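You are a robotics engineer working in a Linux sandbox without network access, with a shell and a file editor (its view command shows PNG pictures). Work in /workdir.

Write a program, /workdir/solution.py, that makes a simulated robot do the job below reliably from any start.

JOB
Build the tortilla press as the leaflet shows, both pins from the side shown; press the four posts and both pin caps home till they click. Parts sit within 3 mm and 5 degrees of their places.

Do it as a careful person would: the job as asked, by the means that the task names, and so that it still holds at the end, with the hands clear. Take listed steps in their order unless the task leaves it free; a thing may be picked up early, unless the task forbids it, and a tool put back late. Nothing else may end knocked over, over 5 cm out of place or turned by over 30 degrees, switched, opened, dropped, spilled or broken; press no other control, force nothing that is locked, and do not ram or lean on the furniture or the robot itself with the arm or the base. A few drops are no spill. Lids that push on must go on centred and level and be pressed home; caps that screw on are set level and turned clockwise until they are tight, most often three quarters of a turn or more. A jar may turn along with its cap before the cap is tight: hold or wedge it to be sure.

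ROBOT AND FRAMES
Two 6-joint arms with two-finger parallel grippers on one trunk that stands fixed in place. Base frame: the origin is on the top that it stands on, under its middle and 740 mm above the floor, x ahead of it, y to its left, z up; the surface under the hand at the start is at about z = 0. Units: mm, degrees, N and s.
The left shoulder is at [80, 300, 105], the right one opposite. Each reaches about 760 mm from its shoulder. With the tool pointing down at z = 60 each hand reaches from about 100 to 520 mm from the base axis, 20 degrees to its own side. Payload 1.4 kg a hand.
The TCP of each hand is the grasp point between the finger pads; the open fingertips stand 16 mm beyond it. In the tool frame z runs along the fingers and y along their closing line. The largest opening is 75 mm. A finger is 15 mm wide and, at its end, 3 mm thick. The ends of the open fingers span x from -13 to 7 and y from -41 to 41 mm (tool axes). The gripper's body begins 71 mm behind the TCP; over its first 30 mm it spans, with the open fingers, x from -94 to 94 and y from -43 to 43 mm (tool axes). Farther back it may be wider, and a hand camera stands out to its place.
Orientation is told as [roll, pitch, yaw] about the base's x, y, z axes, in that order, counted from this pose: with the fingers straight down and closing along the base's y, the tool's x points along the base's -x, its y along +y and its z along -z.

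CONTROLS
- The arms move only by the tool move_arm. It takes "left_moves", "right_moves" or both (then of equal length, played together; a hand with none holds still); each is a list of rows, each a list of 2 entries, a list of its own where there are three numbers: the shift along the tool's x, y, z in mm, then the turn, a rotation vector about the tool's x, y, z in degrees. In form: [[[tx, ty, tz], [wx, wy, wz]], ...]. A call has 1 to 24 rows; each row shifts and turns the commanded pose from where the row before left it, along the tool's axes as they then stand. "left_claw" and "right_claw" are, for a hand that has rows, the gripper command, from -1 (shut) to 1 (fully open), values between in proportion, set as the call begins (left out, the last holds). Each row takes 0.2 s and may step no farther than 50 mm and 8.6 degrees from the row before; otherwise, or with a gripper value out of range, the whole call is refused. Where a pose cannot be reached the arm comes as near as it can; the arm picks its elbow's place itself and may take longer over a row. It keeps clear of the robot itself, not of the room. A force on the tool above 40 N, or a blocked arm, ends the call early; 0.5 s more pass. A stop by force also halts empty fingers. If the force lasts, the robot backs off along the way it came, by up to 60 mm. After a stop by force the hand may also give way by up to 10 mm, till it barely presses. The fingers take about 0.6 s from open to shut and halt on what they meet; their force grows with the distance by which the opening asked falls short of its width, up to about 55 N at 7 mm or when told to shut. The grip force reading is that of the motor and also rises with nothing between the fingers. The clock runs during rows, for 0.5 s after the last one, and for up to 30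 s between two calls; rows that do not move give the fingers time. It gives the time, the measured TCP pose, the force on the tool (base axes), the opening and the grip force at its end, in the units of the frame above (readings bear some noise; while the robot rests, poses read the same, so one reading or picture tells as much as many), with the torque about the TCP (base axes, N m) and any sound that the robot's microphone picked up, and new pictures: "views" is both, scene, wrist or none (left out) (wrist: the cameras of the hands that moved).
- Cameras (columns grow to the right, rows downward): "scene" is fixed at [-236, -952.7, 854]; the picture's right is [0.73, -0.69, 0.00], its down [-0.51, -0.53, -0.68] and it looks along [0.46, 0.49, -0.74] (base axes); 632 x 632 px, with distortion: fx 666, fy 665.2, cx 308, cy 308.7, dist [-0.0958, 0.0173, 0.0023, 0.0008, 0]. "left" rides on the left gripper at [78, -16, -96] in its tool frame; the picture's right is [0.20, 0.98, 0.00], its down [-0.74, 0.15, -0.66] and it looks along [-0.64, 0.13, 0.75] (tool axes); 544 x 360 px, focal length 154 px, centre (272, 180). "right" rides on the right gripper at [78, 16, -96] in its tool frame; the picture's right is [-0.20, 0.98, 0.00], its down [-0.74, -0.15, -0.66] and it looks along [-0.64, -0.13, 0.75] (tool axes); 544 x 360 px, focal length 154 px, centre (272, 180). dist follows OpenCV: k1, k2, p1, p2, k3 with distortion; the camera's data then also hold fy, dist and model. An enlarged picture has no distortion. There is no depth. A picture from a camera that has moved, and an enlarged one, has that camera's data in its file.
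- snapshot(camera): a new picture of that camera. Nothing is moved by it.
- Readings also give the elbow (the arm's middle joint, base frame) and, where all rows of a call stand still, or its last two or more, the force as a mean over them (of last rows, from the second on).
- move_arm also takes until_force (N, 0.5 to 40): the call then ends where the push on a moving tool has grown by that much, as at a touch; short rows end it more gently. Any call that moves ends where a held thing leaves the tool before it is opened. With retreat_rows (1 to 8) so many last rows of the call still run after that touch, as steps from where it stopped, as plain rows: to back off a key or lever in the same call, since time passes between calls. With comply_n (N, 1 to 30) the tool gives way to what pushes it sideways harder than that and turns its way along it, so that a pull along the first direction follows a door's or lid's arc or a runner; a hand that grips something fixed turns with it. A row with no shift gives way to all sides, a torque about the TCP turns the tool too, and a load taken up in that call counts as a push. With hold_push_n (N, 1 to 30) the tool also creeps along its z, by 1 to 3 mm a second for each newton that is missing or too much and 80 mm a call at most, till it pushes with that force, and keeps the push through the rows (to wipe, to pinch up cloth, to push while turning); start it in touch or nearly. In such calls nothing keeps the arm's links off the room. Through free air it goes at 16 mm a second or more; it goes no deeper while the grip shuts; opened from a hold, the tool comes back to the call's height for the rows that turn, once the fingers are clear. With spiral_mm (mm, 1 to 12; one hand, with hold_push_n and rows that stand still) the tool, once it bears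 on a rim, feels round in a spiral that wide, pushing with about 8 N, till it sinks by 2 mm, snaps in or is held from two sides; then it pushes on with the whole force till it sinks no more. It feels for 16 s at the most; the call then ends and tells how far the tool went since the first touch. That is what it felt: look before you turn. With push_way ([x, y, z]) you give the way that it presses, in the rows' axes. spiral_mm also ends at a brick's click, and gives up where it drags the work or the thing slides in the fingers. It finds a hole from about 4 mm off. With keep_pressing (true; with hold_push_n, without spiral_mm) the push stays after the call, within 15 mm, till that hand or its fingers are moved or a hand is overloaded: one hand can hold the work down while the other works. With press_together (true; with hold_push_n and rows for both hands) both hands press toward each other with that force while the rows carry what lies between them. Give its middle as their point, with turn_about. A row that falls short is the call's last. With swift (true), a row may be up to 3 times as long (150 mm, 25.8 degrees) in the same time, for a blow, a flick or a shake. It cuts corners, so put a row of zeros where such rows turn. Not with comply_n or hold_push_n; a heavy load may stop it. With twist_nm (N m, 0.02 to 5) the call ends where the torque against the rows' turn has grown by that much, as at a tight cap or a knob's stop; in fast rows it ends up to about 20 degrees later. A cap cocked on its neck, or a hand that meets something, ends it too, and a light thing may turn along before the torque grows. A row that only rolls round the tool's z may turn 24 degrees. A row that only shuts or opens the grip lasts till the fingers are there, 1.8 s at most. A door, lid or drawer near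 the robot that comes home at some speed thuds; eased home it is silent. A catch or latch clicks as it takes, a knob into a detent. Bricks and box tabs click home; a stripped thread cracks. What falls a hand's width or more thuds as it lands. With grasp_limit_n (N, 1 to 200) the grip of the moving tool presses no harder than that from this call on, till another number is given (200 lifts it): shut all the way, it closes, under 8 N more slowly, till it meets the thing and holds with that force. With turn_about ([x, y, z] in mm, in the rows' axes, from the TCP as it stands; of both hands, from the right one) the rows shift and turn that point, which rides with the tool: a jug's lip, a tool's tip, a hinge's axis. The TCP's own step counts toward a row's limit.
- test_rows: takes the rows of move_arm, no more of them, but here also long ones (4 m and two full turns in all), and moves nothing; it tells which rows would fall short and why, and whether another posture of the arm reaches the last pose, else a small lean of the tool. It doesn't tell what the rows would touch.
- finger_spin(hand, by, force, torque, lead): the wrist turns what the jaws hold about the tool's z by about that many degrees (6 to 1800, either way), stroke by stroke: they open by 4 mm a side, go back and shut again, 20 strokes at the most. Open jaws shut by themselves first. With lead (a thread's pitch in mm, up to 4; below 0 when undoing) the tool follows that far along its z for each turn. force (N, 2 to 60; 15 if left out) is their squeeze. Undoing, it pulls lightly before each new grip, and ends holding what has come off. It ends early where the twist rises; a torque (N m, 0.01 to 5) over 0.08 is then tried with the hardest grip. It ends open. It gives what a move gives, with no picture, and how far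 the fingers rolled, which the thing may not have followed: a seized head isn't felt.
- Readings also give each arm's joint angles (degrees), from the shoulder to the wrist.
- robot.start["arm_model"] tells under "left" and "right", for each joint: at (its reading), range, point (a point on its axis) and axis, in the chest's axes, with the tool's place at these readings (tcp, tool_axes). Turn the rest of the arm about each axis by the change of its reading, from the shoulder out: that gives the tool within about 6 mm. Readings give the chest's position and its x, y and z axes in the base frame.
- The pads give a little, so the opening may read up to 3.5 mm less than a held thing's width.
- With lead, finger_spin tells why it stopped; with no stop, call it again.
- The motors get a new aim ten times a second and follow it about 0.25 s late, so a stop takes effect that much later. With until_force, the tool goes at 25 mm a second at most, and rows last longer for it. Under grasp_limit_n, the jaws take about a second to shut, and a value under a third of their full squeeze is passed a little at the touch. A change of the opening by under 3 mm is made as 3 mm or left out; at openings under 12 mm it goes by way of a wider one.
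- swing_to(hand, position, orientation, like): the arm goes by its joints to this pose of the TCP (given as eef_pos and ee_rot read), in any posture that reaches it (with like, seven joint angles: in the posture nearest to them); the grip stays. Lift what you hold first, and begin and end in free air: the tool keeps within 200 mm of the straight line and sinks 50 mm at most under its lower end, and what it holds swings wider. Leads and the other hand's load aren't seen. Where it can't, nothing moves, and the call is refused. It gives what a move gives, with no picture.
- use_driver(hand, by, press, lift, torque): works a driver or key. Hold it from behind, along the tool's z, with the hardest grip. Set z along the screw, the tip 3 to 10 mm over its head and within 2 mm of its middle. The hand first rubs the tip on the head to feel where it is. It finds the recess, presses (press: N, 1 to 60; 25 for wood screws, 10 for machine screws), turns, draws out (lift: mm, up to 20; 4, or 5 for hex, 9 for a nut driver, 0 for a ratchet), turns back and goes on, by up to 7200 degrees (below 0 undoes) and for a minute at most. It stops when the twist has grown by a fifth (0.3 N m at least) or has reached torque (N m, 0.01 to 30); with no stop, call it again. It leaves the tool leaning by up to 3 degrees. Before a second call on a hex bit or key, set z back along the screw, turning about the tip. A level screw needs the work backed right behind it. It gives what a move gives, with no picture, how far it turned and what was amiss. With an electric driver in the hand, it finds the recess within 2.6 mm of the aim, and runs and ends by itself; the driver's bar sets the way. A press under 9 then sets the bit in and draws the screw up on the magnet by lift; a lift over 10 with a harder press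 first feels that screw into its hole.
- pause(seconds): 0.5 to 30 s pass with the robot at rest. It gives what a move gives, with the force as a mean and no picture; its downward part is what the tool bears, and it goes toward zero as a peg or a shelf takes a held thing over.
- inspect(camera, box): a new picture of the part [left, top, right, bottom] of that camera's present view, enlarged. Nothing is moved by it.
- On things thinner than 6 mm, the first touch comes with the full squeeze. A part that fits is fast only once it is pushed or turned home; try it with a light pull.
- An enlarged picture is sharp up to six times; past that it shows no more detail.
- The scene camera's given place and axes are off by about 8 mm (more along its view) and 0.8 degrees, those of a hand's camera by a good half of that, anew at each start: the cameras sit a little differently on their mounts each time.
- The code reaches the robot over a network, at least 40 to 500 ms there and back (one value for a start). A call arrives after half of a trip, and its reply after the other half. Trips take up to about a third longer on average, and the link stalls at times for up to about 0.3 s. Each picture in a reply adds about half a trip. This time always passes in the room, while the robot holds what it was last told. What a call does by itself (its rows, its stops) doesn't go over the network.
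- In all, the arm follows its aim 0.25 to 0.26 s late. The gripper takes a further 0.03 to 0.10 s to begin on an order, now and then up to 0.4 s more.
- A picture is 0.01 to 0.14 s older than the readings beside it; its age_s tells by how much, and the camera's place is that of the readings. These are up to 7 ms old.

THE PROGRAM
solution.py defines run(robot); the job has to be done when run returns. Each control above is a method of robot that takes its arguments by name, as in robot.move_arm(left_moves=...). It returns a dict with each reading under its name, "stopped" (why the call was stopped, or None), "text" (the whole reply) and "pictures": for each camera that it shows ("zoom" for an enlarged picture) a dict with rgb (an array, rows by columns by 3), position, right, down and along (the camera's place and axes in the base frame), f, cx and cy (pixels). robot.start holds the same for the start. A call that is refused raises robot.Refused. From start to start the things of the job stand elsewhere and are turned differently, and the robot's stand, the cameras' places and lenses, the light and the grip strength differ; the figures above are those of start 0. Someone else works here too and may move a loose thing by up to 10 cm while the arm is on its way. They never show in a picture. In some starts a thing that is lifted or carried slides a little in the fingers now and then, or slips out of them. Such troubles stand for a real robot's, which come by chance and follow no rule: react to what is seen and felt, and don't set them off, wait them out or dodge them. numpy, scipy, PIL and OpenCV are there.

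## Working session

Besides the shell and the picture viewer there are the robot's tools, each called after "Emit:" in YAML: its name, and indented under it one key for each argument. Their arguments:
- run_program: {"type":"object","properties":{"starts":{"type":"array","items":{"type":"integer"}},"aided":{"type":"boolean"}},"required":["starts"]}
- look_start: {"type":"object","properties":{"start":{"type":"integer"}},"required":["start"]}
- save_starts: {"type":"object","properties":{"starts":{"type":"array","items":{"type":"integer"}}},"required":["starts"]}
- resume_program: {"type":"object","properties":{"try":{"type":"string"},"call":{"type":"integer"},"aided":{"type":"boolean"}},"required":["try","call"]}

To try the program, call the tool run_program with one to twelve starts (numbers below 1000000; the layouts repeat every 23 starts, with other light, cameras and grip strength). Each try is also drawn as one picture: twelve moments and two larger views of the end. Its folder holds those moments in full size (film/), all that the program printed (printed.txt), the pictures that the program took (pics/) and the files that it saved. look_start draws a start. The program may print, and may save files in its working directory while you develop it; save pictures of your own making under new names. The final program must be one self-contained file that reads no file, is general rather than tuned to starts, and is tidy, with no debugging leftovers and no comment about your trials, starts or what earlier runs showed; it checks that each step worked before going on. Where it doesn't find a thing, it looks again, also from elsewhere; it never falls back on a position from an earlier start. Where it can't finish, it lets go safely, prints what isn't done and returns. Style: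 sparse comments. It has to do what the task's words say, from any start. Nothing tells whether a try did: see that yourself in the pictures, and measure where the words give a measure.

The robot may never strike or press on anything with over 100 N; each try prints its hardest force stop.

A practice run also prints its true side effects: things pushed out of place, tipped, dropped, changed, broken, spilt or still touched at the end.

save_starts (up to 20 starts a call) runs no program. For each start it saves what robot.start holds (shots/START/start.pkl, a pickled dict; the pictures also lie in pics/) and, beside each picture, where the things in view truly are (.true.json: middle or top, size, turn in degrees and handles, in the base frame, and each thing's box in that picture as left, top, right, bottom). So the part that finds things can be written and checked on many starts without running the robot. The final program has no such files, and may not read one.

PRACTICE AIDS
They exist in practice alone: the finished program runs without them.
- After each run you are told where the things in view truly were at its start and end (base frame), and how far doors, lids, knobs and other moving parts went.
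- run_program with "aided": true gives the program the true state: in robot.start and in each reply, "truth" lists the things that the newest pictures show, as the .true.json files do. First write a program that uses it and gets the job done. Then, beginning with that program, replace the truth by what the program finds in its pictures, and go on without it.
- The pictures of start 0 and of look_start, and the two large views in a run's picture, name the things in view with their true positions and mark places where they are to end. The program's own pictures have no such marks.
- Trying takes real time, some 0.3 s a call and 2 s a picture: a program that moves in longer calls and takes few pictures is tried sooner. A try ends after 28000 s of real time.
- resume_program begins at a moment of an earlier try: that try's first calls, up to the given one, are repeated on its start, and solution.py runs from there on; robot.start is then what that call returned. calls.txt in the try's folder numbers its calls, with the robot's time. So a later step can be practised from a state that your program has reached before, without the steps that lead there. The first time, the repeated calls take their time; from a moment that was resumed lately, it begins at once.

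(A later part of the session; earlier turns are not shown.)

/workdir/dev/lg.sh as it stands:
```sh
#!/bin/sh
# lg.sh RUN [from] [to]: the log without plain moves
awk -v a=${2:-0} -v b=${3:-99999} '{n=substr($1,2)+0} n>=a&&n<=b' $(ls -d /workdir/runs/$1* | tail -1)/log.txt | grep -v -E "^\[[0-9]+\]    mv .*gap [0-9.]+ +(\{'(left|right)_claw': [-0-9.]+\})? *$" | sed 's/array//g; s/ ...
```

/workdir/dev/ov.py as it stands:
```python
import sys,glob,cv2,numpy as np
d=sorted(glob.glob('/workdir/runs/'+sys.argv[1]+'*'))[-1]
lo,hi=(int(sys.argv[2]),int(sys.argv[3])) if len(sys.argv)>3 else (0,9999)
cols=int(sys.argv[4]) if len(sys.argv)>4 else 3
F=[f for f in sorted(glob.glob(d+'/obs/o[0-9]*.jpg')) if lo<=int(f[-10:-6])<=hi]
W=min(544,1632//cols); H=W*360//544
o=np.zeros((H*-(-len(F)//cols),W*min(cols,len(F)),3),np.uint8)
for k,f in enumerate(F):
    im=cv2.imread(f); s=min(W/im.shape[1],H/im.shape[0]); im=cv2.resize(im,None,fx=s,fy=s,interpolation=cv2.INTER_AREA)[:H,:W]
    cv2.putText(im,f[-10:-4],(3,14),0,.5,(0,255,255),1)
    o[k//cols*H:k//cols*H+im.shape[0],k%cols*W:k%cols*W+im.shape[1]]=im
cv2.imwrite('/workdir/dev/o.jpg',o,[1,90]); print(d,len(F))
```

```bash
cd /workdir; sh dev/lg.sh 019 0 999 170 | grep -v checkpoint; python3 dev/ov.py 019 277 305 5
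```

```text
[277] plan hinge pin 7.8 0.0s | r w18/29 tilt -15>-18 to [439. 11. 68.]
[280] obs r ['0.72 hinge pin', '0.71 hinge pin', '0.71 hinge pin'] pin board: [-4.2 -1.7 -2.9 -0.2 1. -0.2] hinge pin: [-3.5 -0.9 -1.8 -0.2 1. -0.4]
[287] obs r ['0.63 hinge pin', '0.70 hinge pin', '0.75 hinge pin'] press base: [-1.7 -2.4 0.5 0. 0. -0.6] hinge pin: [-0. -0.3 0.5 -3.3 0.1 1. ]
[287] pin [ 1. -88.9 33.9] [ -0.7 -89.1 28.6] [-6.4 -3. -3. ] [339.78 69.33]
[291] obs r ['0.82 hinge pin'] press base: [-0.5 1.1 -0.9 -0.1 0.1 0.1] hinge pin: [ 0.2 0.3 -0.1 2.5 -0.2 -1.5]
[291] pin [ -0.2 -81.3 1.9] [ 1.1 -81.5 6.4] [-2.6 -2.1 -1.2] [339.9 69.86]
[294] obs r ['0.75 hinge pin', '0.79 hinge pin'] press base: [ 0.1 0.3 -0.4 -0. -0. 0.1] hinge pin: [ 0.1 -0.4 0.2 -2. -0.1 -0.2]
[294] pin [ 0.2 -81.2 1.1] [ 1.1 -81.2 -1. ] [-4.2 -3.7 -0.6] [339.94 70.08]
[297] obs r ['0.81 hinge pin'] press base: [-0.4 1. -0. 0. -0. 0.1] hinge pin: [-0.1 0.4 -0.2 2.2 0. 0. ]
[297] pin [ 0.2 -69.6 -1.5] [ 0.1 -69.6 -0.2] [-3.3 -2.9 -2. ] [339.71 70.85]
[300] obs r ['0.73 hinge pin', '0.65 hinge pin', '0.68 hinge pin'] press base: [ 0.4 -1. -0.2 -0.1 0. -0.1] hinge pin: [ 0. -0.2 0.1 -0.1 -0. -0.1]
[300] pin [ 0.7 -50.2 -1. ] [ 0.5 -50.2 -1.4] [-3.6 -2.9 -0.8] [339.93 70.22]
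[303] obs r ['0.66 hinge pin', '0.72 hinge pin', '0.77 hinge pin'] press base: [ 0.3 0.4 0.3 0.1 -0.1 0. ] hinge pin: [ 0.2 0.3 -0.2 -2.2 -0.1 -0.5]
[303] pin [ 0.6 -32.9 -0.5] [ 1.6 -33. -4. ] [1.7 0.7 0.7] [339.99 70.4 ]
[306] obs r ['0.67 hinge pin', '0.72 hinge pin', '0.75 hinge pin'] press base: [-0.8 1.3 0.3 0. -0. -0.1] hinge pin: [-0. -0.4 0.3 0.1 0. 0.4]
[306] pin [ 0.9 -22.3 -1.6] [ 1. -22.4 -3.8] [6.3 2.6 3.5] [339.15 71.43]
[308] plan pin cap 17.6 0.9s | r w18/29 tilt 0>-30 to [254. 209. 20.] | l w18/29 tilt -40>-40 to [440. 121. 66.]
[310] obs r ['0.73 pin cap', '0.73 pin cap', '0.74 pin cap'] pin board: [ 0.5 -1.7 -1.4 -0.1 0. -0.4] pin cap: [ 2.7 -2.8 -1.6 -0.4 0.1 -0.9]
[312] obs r ['0.84 pin cap'] pin board: [-0.1 -0.2 -0.4 -0.2 0. 0. ] pin cap: [-1.1 -0.2 -0.6 -0.4 0. -0.6]
[318] obs r ['0.76 press base'] press base: [ 2.9 -0.9 3.2 0.7 0.1 0. ] pin cap: [-0.1 -0.1 -0.9 -0. 0. 0.1]
[320] obs r ['0.83 pin cap'] press base: [ 0.3 -0.6 -1.3 -0.1 0.1 -0. ] pin cap: [-0. -0. 0.1 -0.1 0. -0. ]
[323] plan pin cap 9.6 0.0s | l w18/29 tilt -40>-40 to [440. 121. 66.]
[327] obs l ['0.83 press base'] press base: [-0.4 -0.9 -0.4 -0.2 0.2 0.1] pin cap: [-3.6 -1.8 -0.6 0.1 0.3 -0.1]
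[331] plan hinge pin 7.4 0.0s | r w0/0 tilt 20>20 to [438. 11. 70.]
[334] obs lw ['0.88 press base'] press base: [-0.6 0.8 -0.9 0.2 0.3 0. ] pin cap: [-0. 2. 0. 0.5 0. -0. ]
[334] cap [ 0.8 28.8 36.5] [-3.9 1.4 -1.4] [ 1. -1.7 0.6] [340.63 70. ]
[337] obs r ['0.80 hinge pin'] press base: [-1.8 -1.9 -3.7 -0.5 0.3 -0. ] hinge pin: [-3.1 -3.2 -3.3 -0.4 0.3 0.3]
[340] obs r ['0.81 hinge pin'] press base: [ 0.7 0. -0.2 -0.2 0. -0.2] hinge pin: [ 0.6 -0.4 -0.2 -0.3 0. -0.6]
[344] obs l ['0.80 pin cap'] press base: [-0.3 -0.2 -0.1 0. 0.2 0.1] pin cap: [ 0.2 -1.6 -0.1 -0.3 -0.1 0. ]
[344] cap [-0.4 13.5 1.7] [-5.8 1.6 -0.8] [-4.1 -2.5 -0.1] [340.91 70.15]
[347] obs l ['0.78 pin cap'] press base: [-0. -0.4 0.1 -0. 0. -0.1] pin cap: [ 0. 0.1 0.1 -0.6 -0. 0.1]
[347] cap [-0.3 17.9 -0.9] [ 3. 0.9 -0.4] [-2.9 -2.5 -0.3] [340.99 69.98]
[348] press 6 [-0.5 5. -0.5] [0.19 1.88 0.06] [ 1.5 0.7 -0.2] [-3.2 -3.3 -1.3]
[349] press 0 [-0.2 0.1 0.7] [-0.21 1.88 0.38] [-4.3 1.9 -0.1] [-4.7 -4. -0.8]
[350] press -4 [-0.2 -0.5 -0.7] [-0.12 2.76 -1.37] [-1.6 4.6 1. ] [-4.8 -5.7 -0.3]
[351] press -8 [-0.6 -1.1 -0.6] [-0.54 3.43 -2.07] [-2.8 6.2 3.5] [-3.5 -7.3 0.3]
[352] press -12 [-1. -1.6 -1.1] [-0.67 4.21 -5.14] [-2. 9.2 5.3] [-4.9 -9.1 0. ]
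[353] press -16 [-1.5 -2.5 -1. ] [-0.77 4.63 -5.4 ] [-0.4 12. 8.6] [ -4.2 -10.1 2.4]
[354] press -20 [-1.7 -2.8 -1.4] [-1.07 5.01 -6.71] [ 2.6 13.5 11.7] [-0.5 -8.3 2.2]
[358] plan press lever 7.3 0.0s | l w30/46 tilt -10>-10 to [358. 70. 92.]
[362] obs l ['0.98 press lever'] press lever: [ 0.9 -1.1 -0.9 0. -0.4 0.8]
[370] obs lw ['0.88 press base'] press base: [ 0.2 1. 0.6 -0. -0.1 0.4] press lever: [ 2.4 0.1 -0.6 0. -0.4 -0.5]
[370] lay press lever [([ 4.2, -0. , 43.8]), ([ 4.2, -0.2, 43.5])] [ 4.8 -3.7 0.9]
[373] obs lw ['0.93 press lever'] press base: [ 1.7 -0.6 0.1 -0.1 -0.1 0.2] press lever: [ 0.7 -0.1 -0.1 -0.1 0.1 0.1]
[373] lay press lever [([ 1.9, -2.1, 38.1]), ([ 0.4, -3. , 14.2])] [ 4.7 -2.8 0.3]
[376] obs lw ['0.94 press lever'] press base: [-1.7 -0.2 -0.9 0.1 0.2 -0.2] press lever: [-0.3 -0. 0.5 0.1 -0. -0. ]
[376] lay press lever [([ 3.9, 0.2, 25.1]), ([ 2.8, -1.3, 4.1])] [-5.3 4.7 -2.9]
[379] obs lw ['0.89 press base'] press base: [-1.1 -0.7 0.1 -0. -0. -0. ] press lever: [-0.7 0.1 -0.4 -0.1 -0.2 0.1]
[379] lay press lever [([3.1, 0.3, 3.3]), ([ 3.1, -1.2, 3. ])] [ 3.8 -2.1 4.4]
[384] obs lw ['0.86 press base'] press base: [ 1.2 0.4 0.2 -0.1 0.1 0.1] press lever: [ 1.3 -0.2 1.6 -0.9 0.2 0.4]
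[384] laid press lever [([ 2.7, -0.9, 1.5]), ([ 2.6, -1.5, 3.5])]
[384] plan hinge pin 7.7 0.0s | r w18/29 tilt -10>-10 to [236. 11. 92.]
[387] obs r ['0.73 hinge pin', '0.72 hinge pin', '0.73 hinge pin'] pin board: [-1.5 1.6 -0. 0. 0. 0.3] hinge pin: [-0.3 1.6 -0.1 0.1 0. 2.9]
[394] obs rw ['0.72 hinge pin', '0.74 hinge pin', '0.70 hinge pin'] press base: [-0.1 2.1 2.2 0.5 0.1 -0.1] hinge pin: [ 0.2 0.3 0.1 1.9 -0.1 -0.6]
[394] pin [ -0.2 -91.7 34.1] [ -0.2 -91.8 36.6] [-1.3 -2.5 -0.6] [340.68 70.14]
[398] obs rw ['0.86 hinge pin'] press base: [-1.4 1.5 0.6 0.1 0. 0.1] hinge pin: [ 0.1 -0.3 0.3 0.6 -0. -0.1]
[398] pin [ 0.5 -83.1 -1.4] [ 0.3 -83.1 -0.5] [-1.2 -3.4 -0.6] [340.26 70.57]
[401] obs rw ['0.75 hinge pin', '0.75 hinge pin', '0.73 hinge pin'] press base: [-0.6 0.7 0. 0. 0.1 0.1] hinge pin: [-0.1 0.1 -0.1 0.2 0. 0. ]
[401] pin [ 0.7 -70.9 2.1] [ 1. -71. 0.9] [-1.5 -5. 0.2] [340.08 71.13]
[404] obs rw ['0.74 hinge pin', '0.78 hinge pin'] press base: [-0.8 0.8 -0.2 0. 0.1 0.2] hinge pin: [ 0.2 -0. 0.1 -2.9 -0.1 -0.3]
[404] pin [ 0.8 -58.2 2.2] [ 2.1 -58.5 -5.1] [-0.9 -7.3 -1.2] [339.85 72.01]
[407] obs rw ['0.86 hinge pin'] press base: [-0.8 4.1 0.6 0.1 -0. -1.5] hinge pin: [-0.1 -0.1 0. 1.1 0. -0. ]
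[407] pin [ 2.1 -58. 1.2] [ 1.1 -58.2 -4.1] [-0.9 -5.6 -1. ] [339.4 75.28]
[410] obs r ['0.38 press base', '0.80 hinge pin'] press base: [-1.7 14.4 0.8 0.2 0. -6.1] hinge pin: [ 0.2 0.3 -0.4 0.3 -0. 0.1]
[410] pin [ 8.1 -57.1 1. ] [ -0. -57.7 -5. ] [ 1.3 -0.5 3.3] [338.11 88.96]
[412] plan pin cap 18.1 1.0s | r w18/29 tilt 0>-45 to [268. 235. 18.] | l w18/29 tilt -40>-40 to [242. 153. 90.]
[414] obs r ['0.77 pin cap'] pin board: [-2.2 -3.6 -2.1 -0.6 0.5 0.5] pin cap: [-1.1 -3.6 -2.3 -0.8 0.4 -0.3]
[416] obs r ['0.88 pin cap'] pin board: [-0.1 0.3 -0.3 -0.1 0. 0.1] pin cap: [ 0.1 0.3 -0.3 -0.3 0. -0.4]
[425] obs r ['0.66 press base', '0.68 press base', '0.70 press base'] press base: [ 2.5 -1.5 -0. -0. -0.1 -0.6] pin cap: [-0. 0. 0.6 0. 0. 0. ]
[427] obs r ['0.75 pin cap', '0.80 pin cap'] press base: [-1.4 -0.7 1.5 0.6 0.3 -0.2] pin cap: [ 0.1 -0.1 -0.7 0. -0.1 0.1]
[430] plan pin cap 8.9 0.0s | l w18/29 tilt -40>-40 to [242. 152. 90.]
[434] obs l ['0.83 pin cap'] press base: [-1.6 -0.3 -1.4 -0.2 0.2 0.1] pin cap: [-0.7 0.2 -1.4 0.2 0.3 0.4]
[438] plan hinge pin 7.1 0.0s | r w0/0 tilt 10>10 to [228. 49. 94.]
[441] obs lw ['0.94 press base'] press base: [-0.5 0.3 -0.3 -0. 0.3 0.3] pin cap: [-0.1 1.1 -0.1 0.3 0. -0. ]
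[441] cap [-1.2 28.9 34.9] [-2.4 0.6 -1.4] [ 1.4 -0.3 0.9] [338.54 87.21]
[444] obs r ['0.44 hinge pin', '0.47 hinge pin', '0.49 hinge pin'] press base: [ 0. 0. -0. 0. -0.1 -0. ] hinge pin: [ 0. -0. 0. 0. 0. 0.]
/workdir/runs/019_start13 7
```

View /workdir/dev/o.jpg

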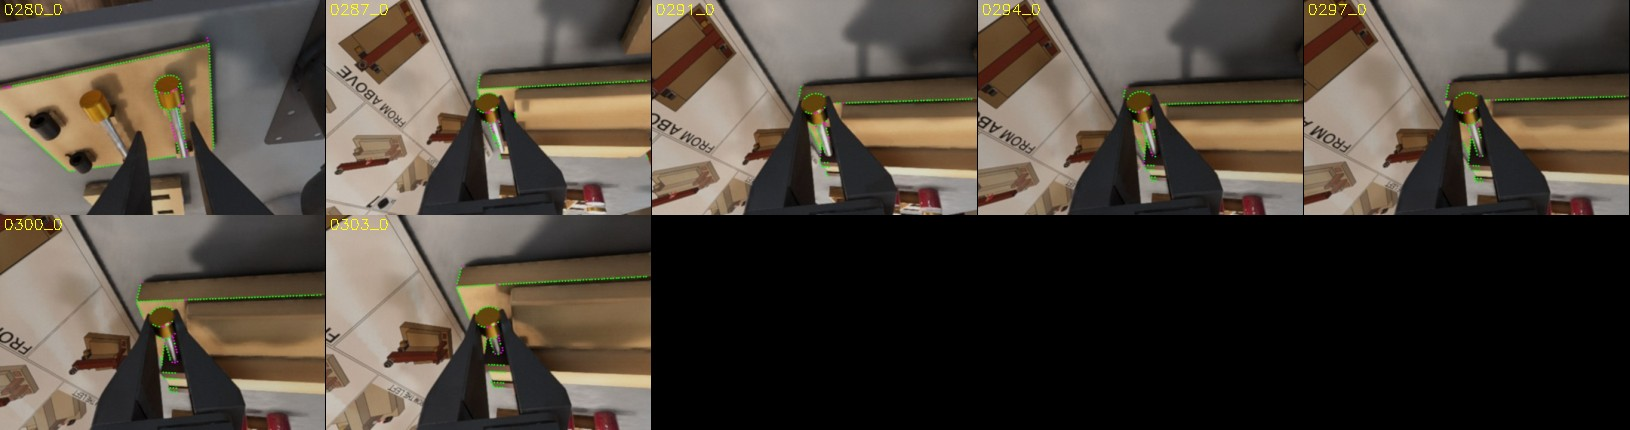

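```bash
cd /workdir; wc -l src/*.py dev/*.py; ls runs
```

```text
    67 src/a_geom.py
    49 src/b_kin.py
   235 src/c_shapes.py
   225 src/d_vision.py
   200 src/e_arm.py
   276 src/f_cell.py
   147 src/h_plan.py
   322 src/i_job.py
    26 dev/c.py
    21 dev/cal1.py
    19 dev/cal2.py
    51 dev/cal3.py
    41 dev/dims.py
    55 dev/fake.py
   165 dev/hooks.py
    12 dev/lay2.py
    10 dev/m1.py
    13 dev/m2.py
    12 dev/m3.py
     4 dev/off.py
    12 dev/ov.py
    26 dev/p1.py
    26 dev/p2.py
    12 dev/p3.py
    30 dev/p4.py
    25 dev/p5.py
    43 dev/p6.py
    27 dev/pl.py
    47 dev/probe_base.py
    10 dev/ps.py
     3 dev/sub.py
    26 dev/t1.py
    20 dev/t2.py
    64 dev/t3.py
    44 dev/t4.py
    26 dev/t5.py
    56 dev/t6.py
    33 dev/t7.py
  2480 total
002_start1
004_start11
005_start11
005_start20
006_start22
007_start13
008_start14
008_start21
009_start13
010_start13
011_start13
012_start13
013_start13
014_start13
014_start9
015_start13
016_start13
017_start13
018_start13
019_start13
```

```bash
cd /workdir; cat src/a_geom.py src/b_kin.py src/c_shapes.py
```

```text
from collections import namedtuple
from functools import lru_cache

import cv2
import numpy as np
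from scipy.spatial import ConvexHull
from scipy.spatial.transform import Rotation

X, Y, Z = np.eye(3)
DOWN = np.diag([-1.0, 1.0, -1.0])


def unit(v):
    v = np.asarray(v, float)
    return v / max(np.linalg.norm(v), 1e-12)


def rot(vec_deg):
    return cv2.Rodrigues(np.radians(np.asarray(vec_deg, float)))[0]


def rotvec(R):
    return Rotation.from_matrix(R).as_rotvec(degrees=True)


def pose(R=None, p=(0, 0, 0)):
    T = np.eye(4)
    if R is not None:
        T[:3, :3] = R
    T[:3, 3] = p
    return T


def shift(x=0.0, y=0.0, z=0.0):
    return pose(None, (x, y, z))


def inv(T):
    return pose(T[:3, :3].T, -T[:3, :3].T @ T[:3, 3])


def apply(T, P):
    return np.asarray(P, float) @ T[:3, :3].T + T[:3, 3]


def flat(x, y, yaw, z=0.0):
    return pose(rot(Z * yaw), (x, y, z))


def about(point, turn):
    return shift(*point) @ pose(rot(turn)) @ shift(*np.negative(point))


def heading(v):
    return np.degrees(np.arctan2(v[1], v[0]))


def wrap(a):
    return (a + 180.0) % 360.0 - 180.0


def apart(A, B):
    return np.linalg.norm(A[:3, 3] - B[:3, 3]), np.linalg.norm(rotvec(A[:3, :3].T @ B[:3, :3]))


def between(A, B, s):
    return pose(A[:3, :3] @ rot(s * rotvec(A[:3, :3].T @ B[:3, :3])), A[:3, 3] + s * (B[:3, 3] - A[:3, 3]))


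class Chain:
    """Closed-form kinematics; joints are swing, shoulder, elbow, pitch, side tilt and roll."""
    LOW = np.array([-140.0, -70.0, 24.0, -87.0, -72.0, -117.0])
    HIGH = np.array([140.0, 115.0, 165.0, 87.0, 72.0, 117.0])

    def __init__(self, model, chest):
        P = np.array(model["point"]) + chest
        at, axes = model["at"], np.array(model["tool_axes"]).T
        self.foot = np.array([P[0, 0], P[0, 1], P[1, 2]])
        self.out = np.linalg.norm(P[1, :2] - P[0, :2])
        self.upper, self.fore = np.linalg.norm(P[3] - P[1]), np.linalg.norm(P[4] - P[3])
        self.bend = at[3] - np.degrees(np.arccos(unit(P[3] - P[1]) @ unit(P[4] - P[3])))
        roll = unit(model["axis"][6])
        wrist = P[6] + roll * ((P[5] - P[6]) @ roll)
        self.link = np.linalg.norm(wrist - P[4])
        self.wrist = axes.T @ (wrist - np.array(model["tcp"]) - chest)

    def joints(self, T):
        """Takes one pose or many; one that is too far gives an elbow below its range."""
        w = T[..., :3, :3] @ self.wrist + T[..., :3, 3] - self.foot
        swing = np.arctan2(w[..., 1], w[..., 0])
        cos, sin = np.cos(swing)[..., None], np.sin(swing)[..., None]
        radial, across, up = cos * T[..., 0, :3] + sin * T[..., 1, :3], cos * T[..., 1, :3] - sin * T[..., 0, :3], T[..., 2, :3]
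        pitch = np.arctan2(-radial[..., 2], -up[..., 2]) + np.pi
        r = np.hypot(w[..., 0], w[..., 1]) - self.out - self.link * np.sin(pitch)
        h = w[..., 2] - self.link * np.cos(pitch)
        c = (r * r + h * h - self.upper ** 2 - self.fore ** 2) / (2 * self.upper * self.fore)
        elbow = np.where(c < 1, np.arccos(np.clip(c, -1, 1)), 1 - c)
        shoulder = np.arctan2(r, h) - np.arctan2(self.fore * np.sin(elbow), self.upper + self.fore * np.cos(elbow))
        level = radial * np.cos(pitch)[..., None] - up * np.sin(pitch)[..., None]
        tilt, roll = np.arcsin(np.clip(across[..., 2], -1, 1)), np.arctan2(-level[..., 1], level[..., 0])
        q = np.degrees(np.stack([swing, shoulder, elbow, pitch - shoulder - elbow, tilt, roll], -1))
        return q + [0, 0, self.bend, -self.bend, 0, 0]

    def slack(self, q):
        return np.minimum(q - self.LOW, self.HIGH - q).min(-1)

    def bones(self, q):
        swing, a, b, c = np.radians([q[0], q[1], q[1] + q[2] - self.bend, q[1] + q[2] + q[3]])
        radial = np.array([np.cos(swing), np.sin(swing), 0])
        steps = [self.foot + radial * self.out]
        steps += [n * (radial * np.sin(t) + Z * np.cos(t)) for n, t in ((self.upper, a), (self.fore, b), (self.link, c))]
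        return np.cumsum(steps, axis=0)

    def tool(self, q):
        R = rot(Z * q[0]) @ rot(Y * (q[1] + q[2] + q[3])) @ rot(-X * q[4]) @ rot(Z * q[5])
        return pose(R, self.bones(q)[3] - R @ self.wrist)


class Shape:
    """Edges to be seen, and convex solids that hide things and stand in the way."""
    STEP = 0.7

    def __init__(self):
        self.edges = np.zeros((0, 13))
        self.solids, self.rods = [], []

    def add(self, P, D, n1, n2, weight):
        parts = [np.broadcast_to(v, P.shape) for v in (P, D, n1, n2)]
        self.edges = np.vstack([self.edges, np.hstack(parts + [np.full((len(P), 1), weight)])])

    def line(self, a, b, n1, n2, weight=1.0):
        a, b = np.array(a, float), np.array(b, float)
        s = np.arange(0.4, np.linalg.norm(b - a) - 0.3, self.STEP)
        if weight:
            self.add(a + np.outer(s, unit(b - a)), unit(b - a), n1, n2, weight)
        return self

    def patch(self, x, y, z, length, width, weight=1.0):
        C = [(x + a * length / 2, y + b * width / 2, z) for a, b in ((1, 1), (-1, 1), (-1, -1), (1, -1))]
        for i in range(4):
            self.line(C[i - 1], C[i], Z, Z, weight)
        return self

    def ring(self, centre, normal, radius, rim=False, weight=1.0):
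        radial = spokes(normal, int(2 * np.pi * radius / self.STEP))
        self.add(centre + radius * radial, np.cross(normal, radial), normal, radial if rim else normal, weight)
        return self

    def solid(self, corners):
        self.solids.append(Solid(corners))
        return self

    def box(self, lo, hi, under=0.0):
        ends = np.array([lo, hi], float)
        for k in range(3):
            i, j = (k + 1) % 3, (k + 2) % 3
            for si in (0, 1):
                for sj in (0, 1):
                    ab = ends.copy()
                    ab[:, i], ab[:, j] = ends[si, i], ends[sj, j]
                    n1, n2 = np.eye(3)[i] * (2 * si - 1), np.eye(3)[j] * (2 * sj - 1)
                    self.line(ab[0], ab[1], n1, n2, under if n1[2] + n2[2] < 0 else 1.0)
        return self.solid(corners_of(lo, hi))

    def rod(self, a, b, ra, rb=None):
        a, b, rb = np.array(a, float), np.array(b, float), rb or ra
        self.rods.append((a, b, ra, rb))
        radial = spokes(unit(b - a), 12)
        return self.solid(np.vstack([a + ra * radial, b + rb * radial]))

    def joined(self, other, T):
        s, e = Shape(), other.edges
        turned = [e[:, k:k + 3] @ T[:3, :3].T for k in (3, 6, 9)]
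        s.edges = np.vstack([self.edges, np.hstack([apply(T, e[:, :3])] + turned + [e[:, 12:]])])
        s.solids = self.solids + [Solid(apply(T, b.corners)) for b in other.solids]
        s.rods = self.rods + [(apply(T, a), apply(T, b), ra, rb) for a, b, ra, rb in other.rods]
        return s

    def corners(self):
        return np.vstack([s.corners for s in self.solids])

    def outline(self, eye):
        e = self.edges
        ray = eye - e[:, :3]
        ray /= np.linalg.norm(ray, axis=1, keepdims=True)
        f1, f2 = (ray * e[:, 6:9]).sum(1), (ray * e[:, 9:12]).sum(1)
        drawn = (e[:, 6:9] == e[:, 9:12]).all(1)
        keep = np.maximum(f1, f2) > np.where(drawn, 0.2, 0.0)
        weight = e[:, 12] * np.where(~drawn & (np.minimum(f1, f2) > 0), 0.6, 1.0)
        P, D, W = [e[keep, :3]], [e[keep, 3:6]], [weight[keep]]
        for a, b, ra, rb in self.rods:
            axis, length = unit(b - a), np.linalg.norm(b - a)
            along = (eye - a) @ axis
            off = eye - a - along * axis
            c = (ra + (rb - ra) * along / length) / max(np.linalg.norm(off), 1e-6)
            s = np.arange(0.3, length, self.STEP)[:, None] / length
            for side in (-1, 1) if abs(c) < 0.95 else ():
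                n = c * unit(off) + side * np.sqrt(1 - c * c) * np.cross(axis, unit(off))
                p, q = a + ra * n, b + rb * n
                P.append(p + s * (q - p))
                D.append(np.tile(unit(q - p), (len(s), 1)))
                W.append(np.ones(len(s)))
        return np.vstack(P), np.vstack(D), np.concatenate(W)


class Solid:
    def __init__(self, corners):
        self.corners = np.array(corners, float)
        planes = np.unique(ConvexHull(self.corners).equations.round(4), axis=0)
        self.normals, self.offsets = planes[:, :3], planes[:, 3]
        self.centre = self.corners.mean(0)
        self.radius = np.linalg.norm(self.corners - self.centre, axis=1).max()

    def distance(self, P):
        return (P @ self.normals.T + self.offsets).max(-1)

    def hides(self, eye, P, margin):
        a = eye @ self.normals.T + self.offsets - margin
        slope = P @ self.normals.T + self.offsets - margin - a
        t = -a / np.where(np.abs(slope) < 1e-9, 1e-9, slope)
        enter, leave = np.where(slope <= -1e-9, t, 0).max(1), np.where(slope > -1e-9, t, 1).min(1)
        return np.maximum(enter, 0) < np.minimum(leave, 1)


def corners_of(lo, hi):
    return np.array([(x, y, z) for x in (lo[0], hi[0]) for y in (lo[1], hi[1]) for z in (lo[2], hi[2])], float)


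def spokes(axis, n):
    u = unit(np.cross(axis, Z if abs(axis[2]) < 0.9 else X))
    t = np.arange(n)[:, None] * 2 * np.pi / n
    return np.cos(t) * u + np.sin(t) * np.cross(axis, u)


# Every part has the axes that it has in the built press: x from the red marks to the hinge, z up.
DECK, SOCKET_DEPTH, POST_Y = 26.8, 14.8, 23.7
HINGE_X, FULCRUM_X = 100.0, -104.0
BORE = 4.6
PIN_PLACES, CAP_PLACES = ((0.3, -41.7, 22.3), (-54.7, -41.7, 22.3)), ((53.4, 35, 17.5), (53.4, -25, 17.5))


def base_shape():
    s = Shape().box((-130, -81.7, 0), (130, 81.7, DECK))
    for side in (-1, 1):
        s.patch(HINGE_X, side * POST_Y, DECK, 24.8, 16.8, 2.0)
        s.patch(FULCRUM_X, side * POST_Y, DECK, 32.8, 16.8, 2.0)
        s.patch(-107, side * 58, DECK + 0.5, 26, 32, 2.0)
    return s


def post_shape(width, height):
    w = width / 2
    s = Shape().box((-w, -8, 1.5), (w, 8, height), under=0.4)
    foot = corners_of((1.5 - w, -6.5, 0), (w - 1.5, 6.5, 0))[[0, 2, 6, 4]]
    for i in range(4):
        s.line(foot[i - 1], foot[i], -Z, unit(unit(foot[i - 1] + foot[i]) - Z))
    for side in (-1, 1):
        s.ring(np.array([0, 8 * side, height - 15]), side * Y, BORE, weight=2.0)
    return s.solid(np.vstack([foot, corners_of((-w, -8, 1.5), (w, 8, 1.5))[::2]]))


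def lid_shape():
    s = Shape().box((-86, -79.8, 0), (86, 79.8, 17)).box((-70, -15, 17), (112, 15, 42))
    for side in (-1, 1):
        s.ring(np.array([HINGE_X, 15 * side, 30]), side * Y, BORE, weight=2.0)
    return s


def lever_shape():
    s = Shape().box((-116, -15, 0), (145, 15, 24))
    for side in (-1, 1):
        s.ring(np.array([FULCRUM_X, 15 * side, 12]), side * Y, BORE, weight=2.0)
    return s.solid(np.vstack([(130, 0, z) + 15 * spokes(Z, 10) for z in (24, 49)]))


def pin_shape():
    s = Shape().rod(-8 * Y, 7.6 * Y, 8.9).rod(7.6 * Y, 79 * Y, 4).rod(79 * Y, 84 * Y, 4, 1.5)
    return s.ring(-8 * Y, -Y, 8.8, True).ring(7.6 * Y, Y, 8.8, True).ring(84 * Y, Y, 1.5, True)


def cap_shape():
    s, radial = Shape().rod(-9 * Y, 7.6 * Y, 8.85).rod(7.6 * Y, 9 * Y, 8.85, 7.45), spokes(Y, 80)
    s.add(7.6 * Y + 8.85 * radial, np.cross(Y, radial), (radial + Y) / 2 ** 0.5, radial, 0.7)
    return s.ring(-9 * Y, -Y, 8.85, True).ring(9 * Y, Y, 7.45, True).ring(-9 * Y, -Y, 5.35, weight=0.5)


def rack_shape():
    s = Shape().box((-65, -55, 0), (65, 55, 20))
    for side in (-1, 1):
        s.patch(35, 30 * side, 20, 33.8, 17.8).patch(-35, 30 * side, 20, 25.8, 17.8)
    return s


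def board_shape():
    s = Shape().box((-85, -62, 0), (85, 62, 8))
    for x, y, _ in PIN_PLACES:
        s.solid(corners_of((x - 9, y + 15, 8), (x + 9, y + 21, 20))).solid(corners_of((x - 9, y + 80, 8), (x + 9, y + 88, 20)))
    for x, y, _ in CAP_PLACES:
        s.solid(corners_of((x - 13, y - 6.5, 8), (x + 13, y + 6.5, 13)))
    return s


def crate_shape():
    return Shape().box((-173.5, -104, 0), (173.5, 104, 40))


def jar_shape():
    return Shape().rod(4 * Z, 82 * Z, 28).ring(82 * Z, Z, 27, True)


def leaflet_shape():
    C = np.array([(-96, -210, 1), (-96, 210, 1), (96, 210, 265), (96, -210, 265)], float)
    s, front = Shape(), unit((-264, 0, 192))
    for i in range(4):
        s.line(C[i - 1], C[i], front, front)
    return s.solid(np.vstack([C, C * (1, 1, 0)]))


def beam(a, b, radius):
    radial = radius * spokes(unit(np.subtract(b, a)), 8)
    return np.vstack([a + radial, b + radial])


@lru_cache(maxsize=None)
def finger_shape(side):
    s, m, out = Shape(), np.array([1.0, side, 1.0]), side * Y
    back = m * [(5.5, 3, 15.7), (6.3, 7.2, -11.5), (7, 18.7, -40)]
    s.line(back[0], back[1], X, out).line(back[1], back[2], X, out).line(m * (5.5, 0, 15.7), back[0], X, Z, 4.0)
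    s.line(m * (4, 0, 16), m * (-5.5, 0, 16), Z, -out, 2.0).line(m * (-5.5, 0, 16), m * (-34, 0.5, -20), unit(Z - X), -out)
    tip = [(6, 0, 16), (-6.5, 0, 16), (6, 3, 16), (-6.5, 3, 16)]
    knee = [(6.5, 0.5, -11.5), (-31, 0.5, -11.5), (6.5, 7.2, -11.5), (-31, 7.2, -11.5)]
    heel = [(8, 1, -44), (8, 21, -44), (-72, 1, -42), (-72, 20, -42)]
    return s.solid(m * (tip + knee)).solid(m * (knee + heel)).solid(m * corners_of((-92, 0, -60), (8, 24, -44)))


def gripper_shape(gap):
    s = Shape().joined(finger_shape(1), shift(0, gap / 2)).joined(finger_shape(-1), shift(0, -gap / 2))
    return s.solid(corners_of((-94, -43, -76), (4, 43, -56))).solid(beam((-44, 0, -76), (-44, 0, -195), 32))


@lru_cache(maxsize=None)
def gripper_balls(gap, camera_y):
    """The gripper as balls (x, y, z, radius); those of the fingertips come first."""
    rows = []
    for z, back, thick in ((16, -6.5, 3), (9, -13, 4), (1, -20, 5.3), (-11, -31, 7.2), (-22, -45, 12), (-33, -60, 16), (-45, -92, 22), (-58, -92, 24)):
        for x in np.linspace(back, 6.5, int(np.ceil((6.5 - back) / 11)) + 1):
            rows += [(x, side * (gap / 2 + y), z, 0) for side in (-1, 1) for y in (0, thick)]
    rows += [(x, y, -68, 11) for x in np.linspace(-83, -7, 5) for y in np.linspace(-33, 33, 5)]
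    rows += [(-44, 0, z, 31) for z in range(-90, -181, -22)] + [(-82, 0, -90, 18)]
    rows += [(x, camera_y * x / 78, -103, 7) for x in range(0, 70, 12)] + [(78, camera_y, -96, 18)]
    return np.array(rows, float)
```

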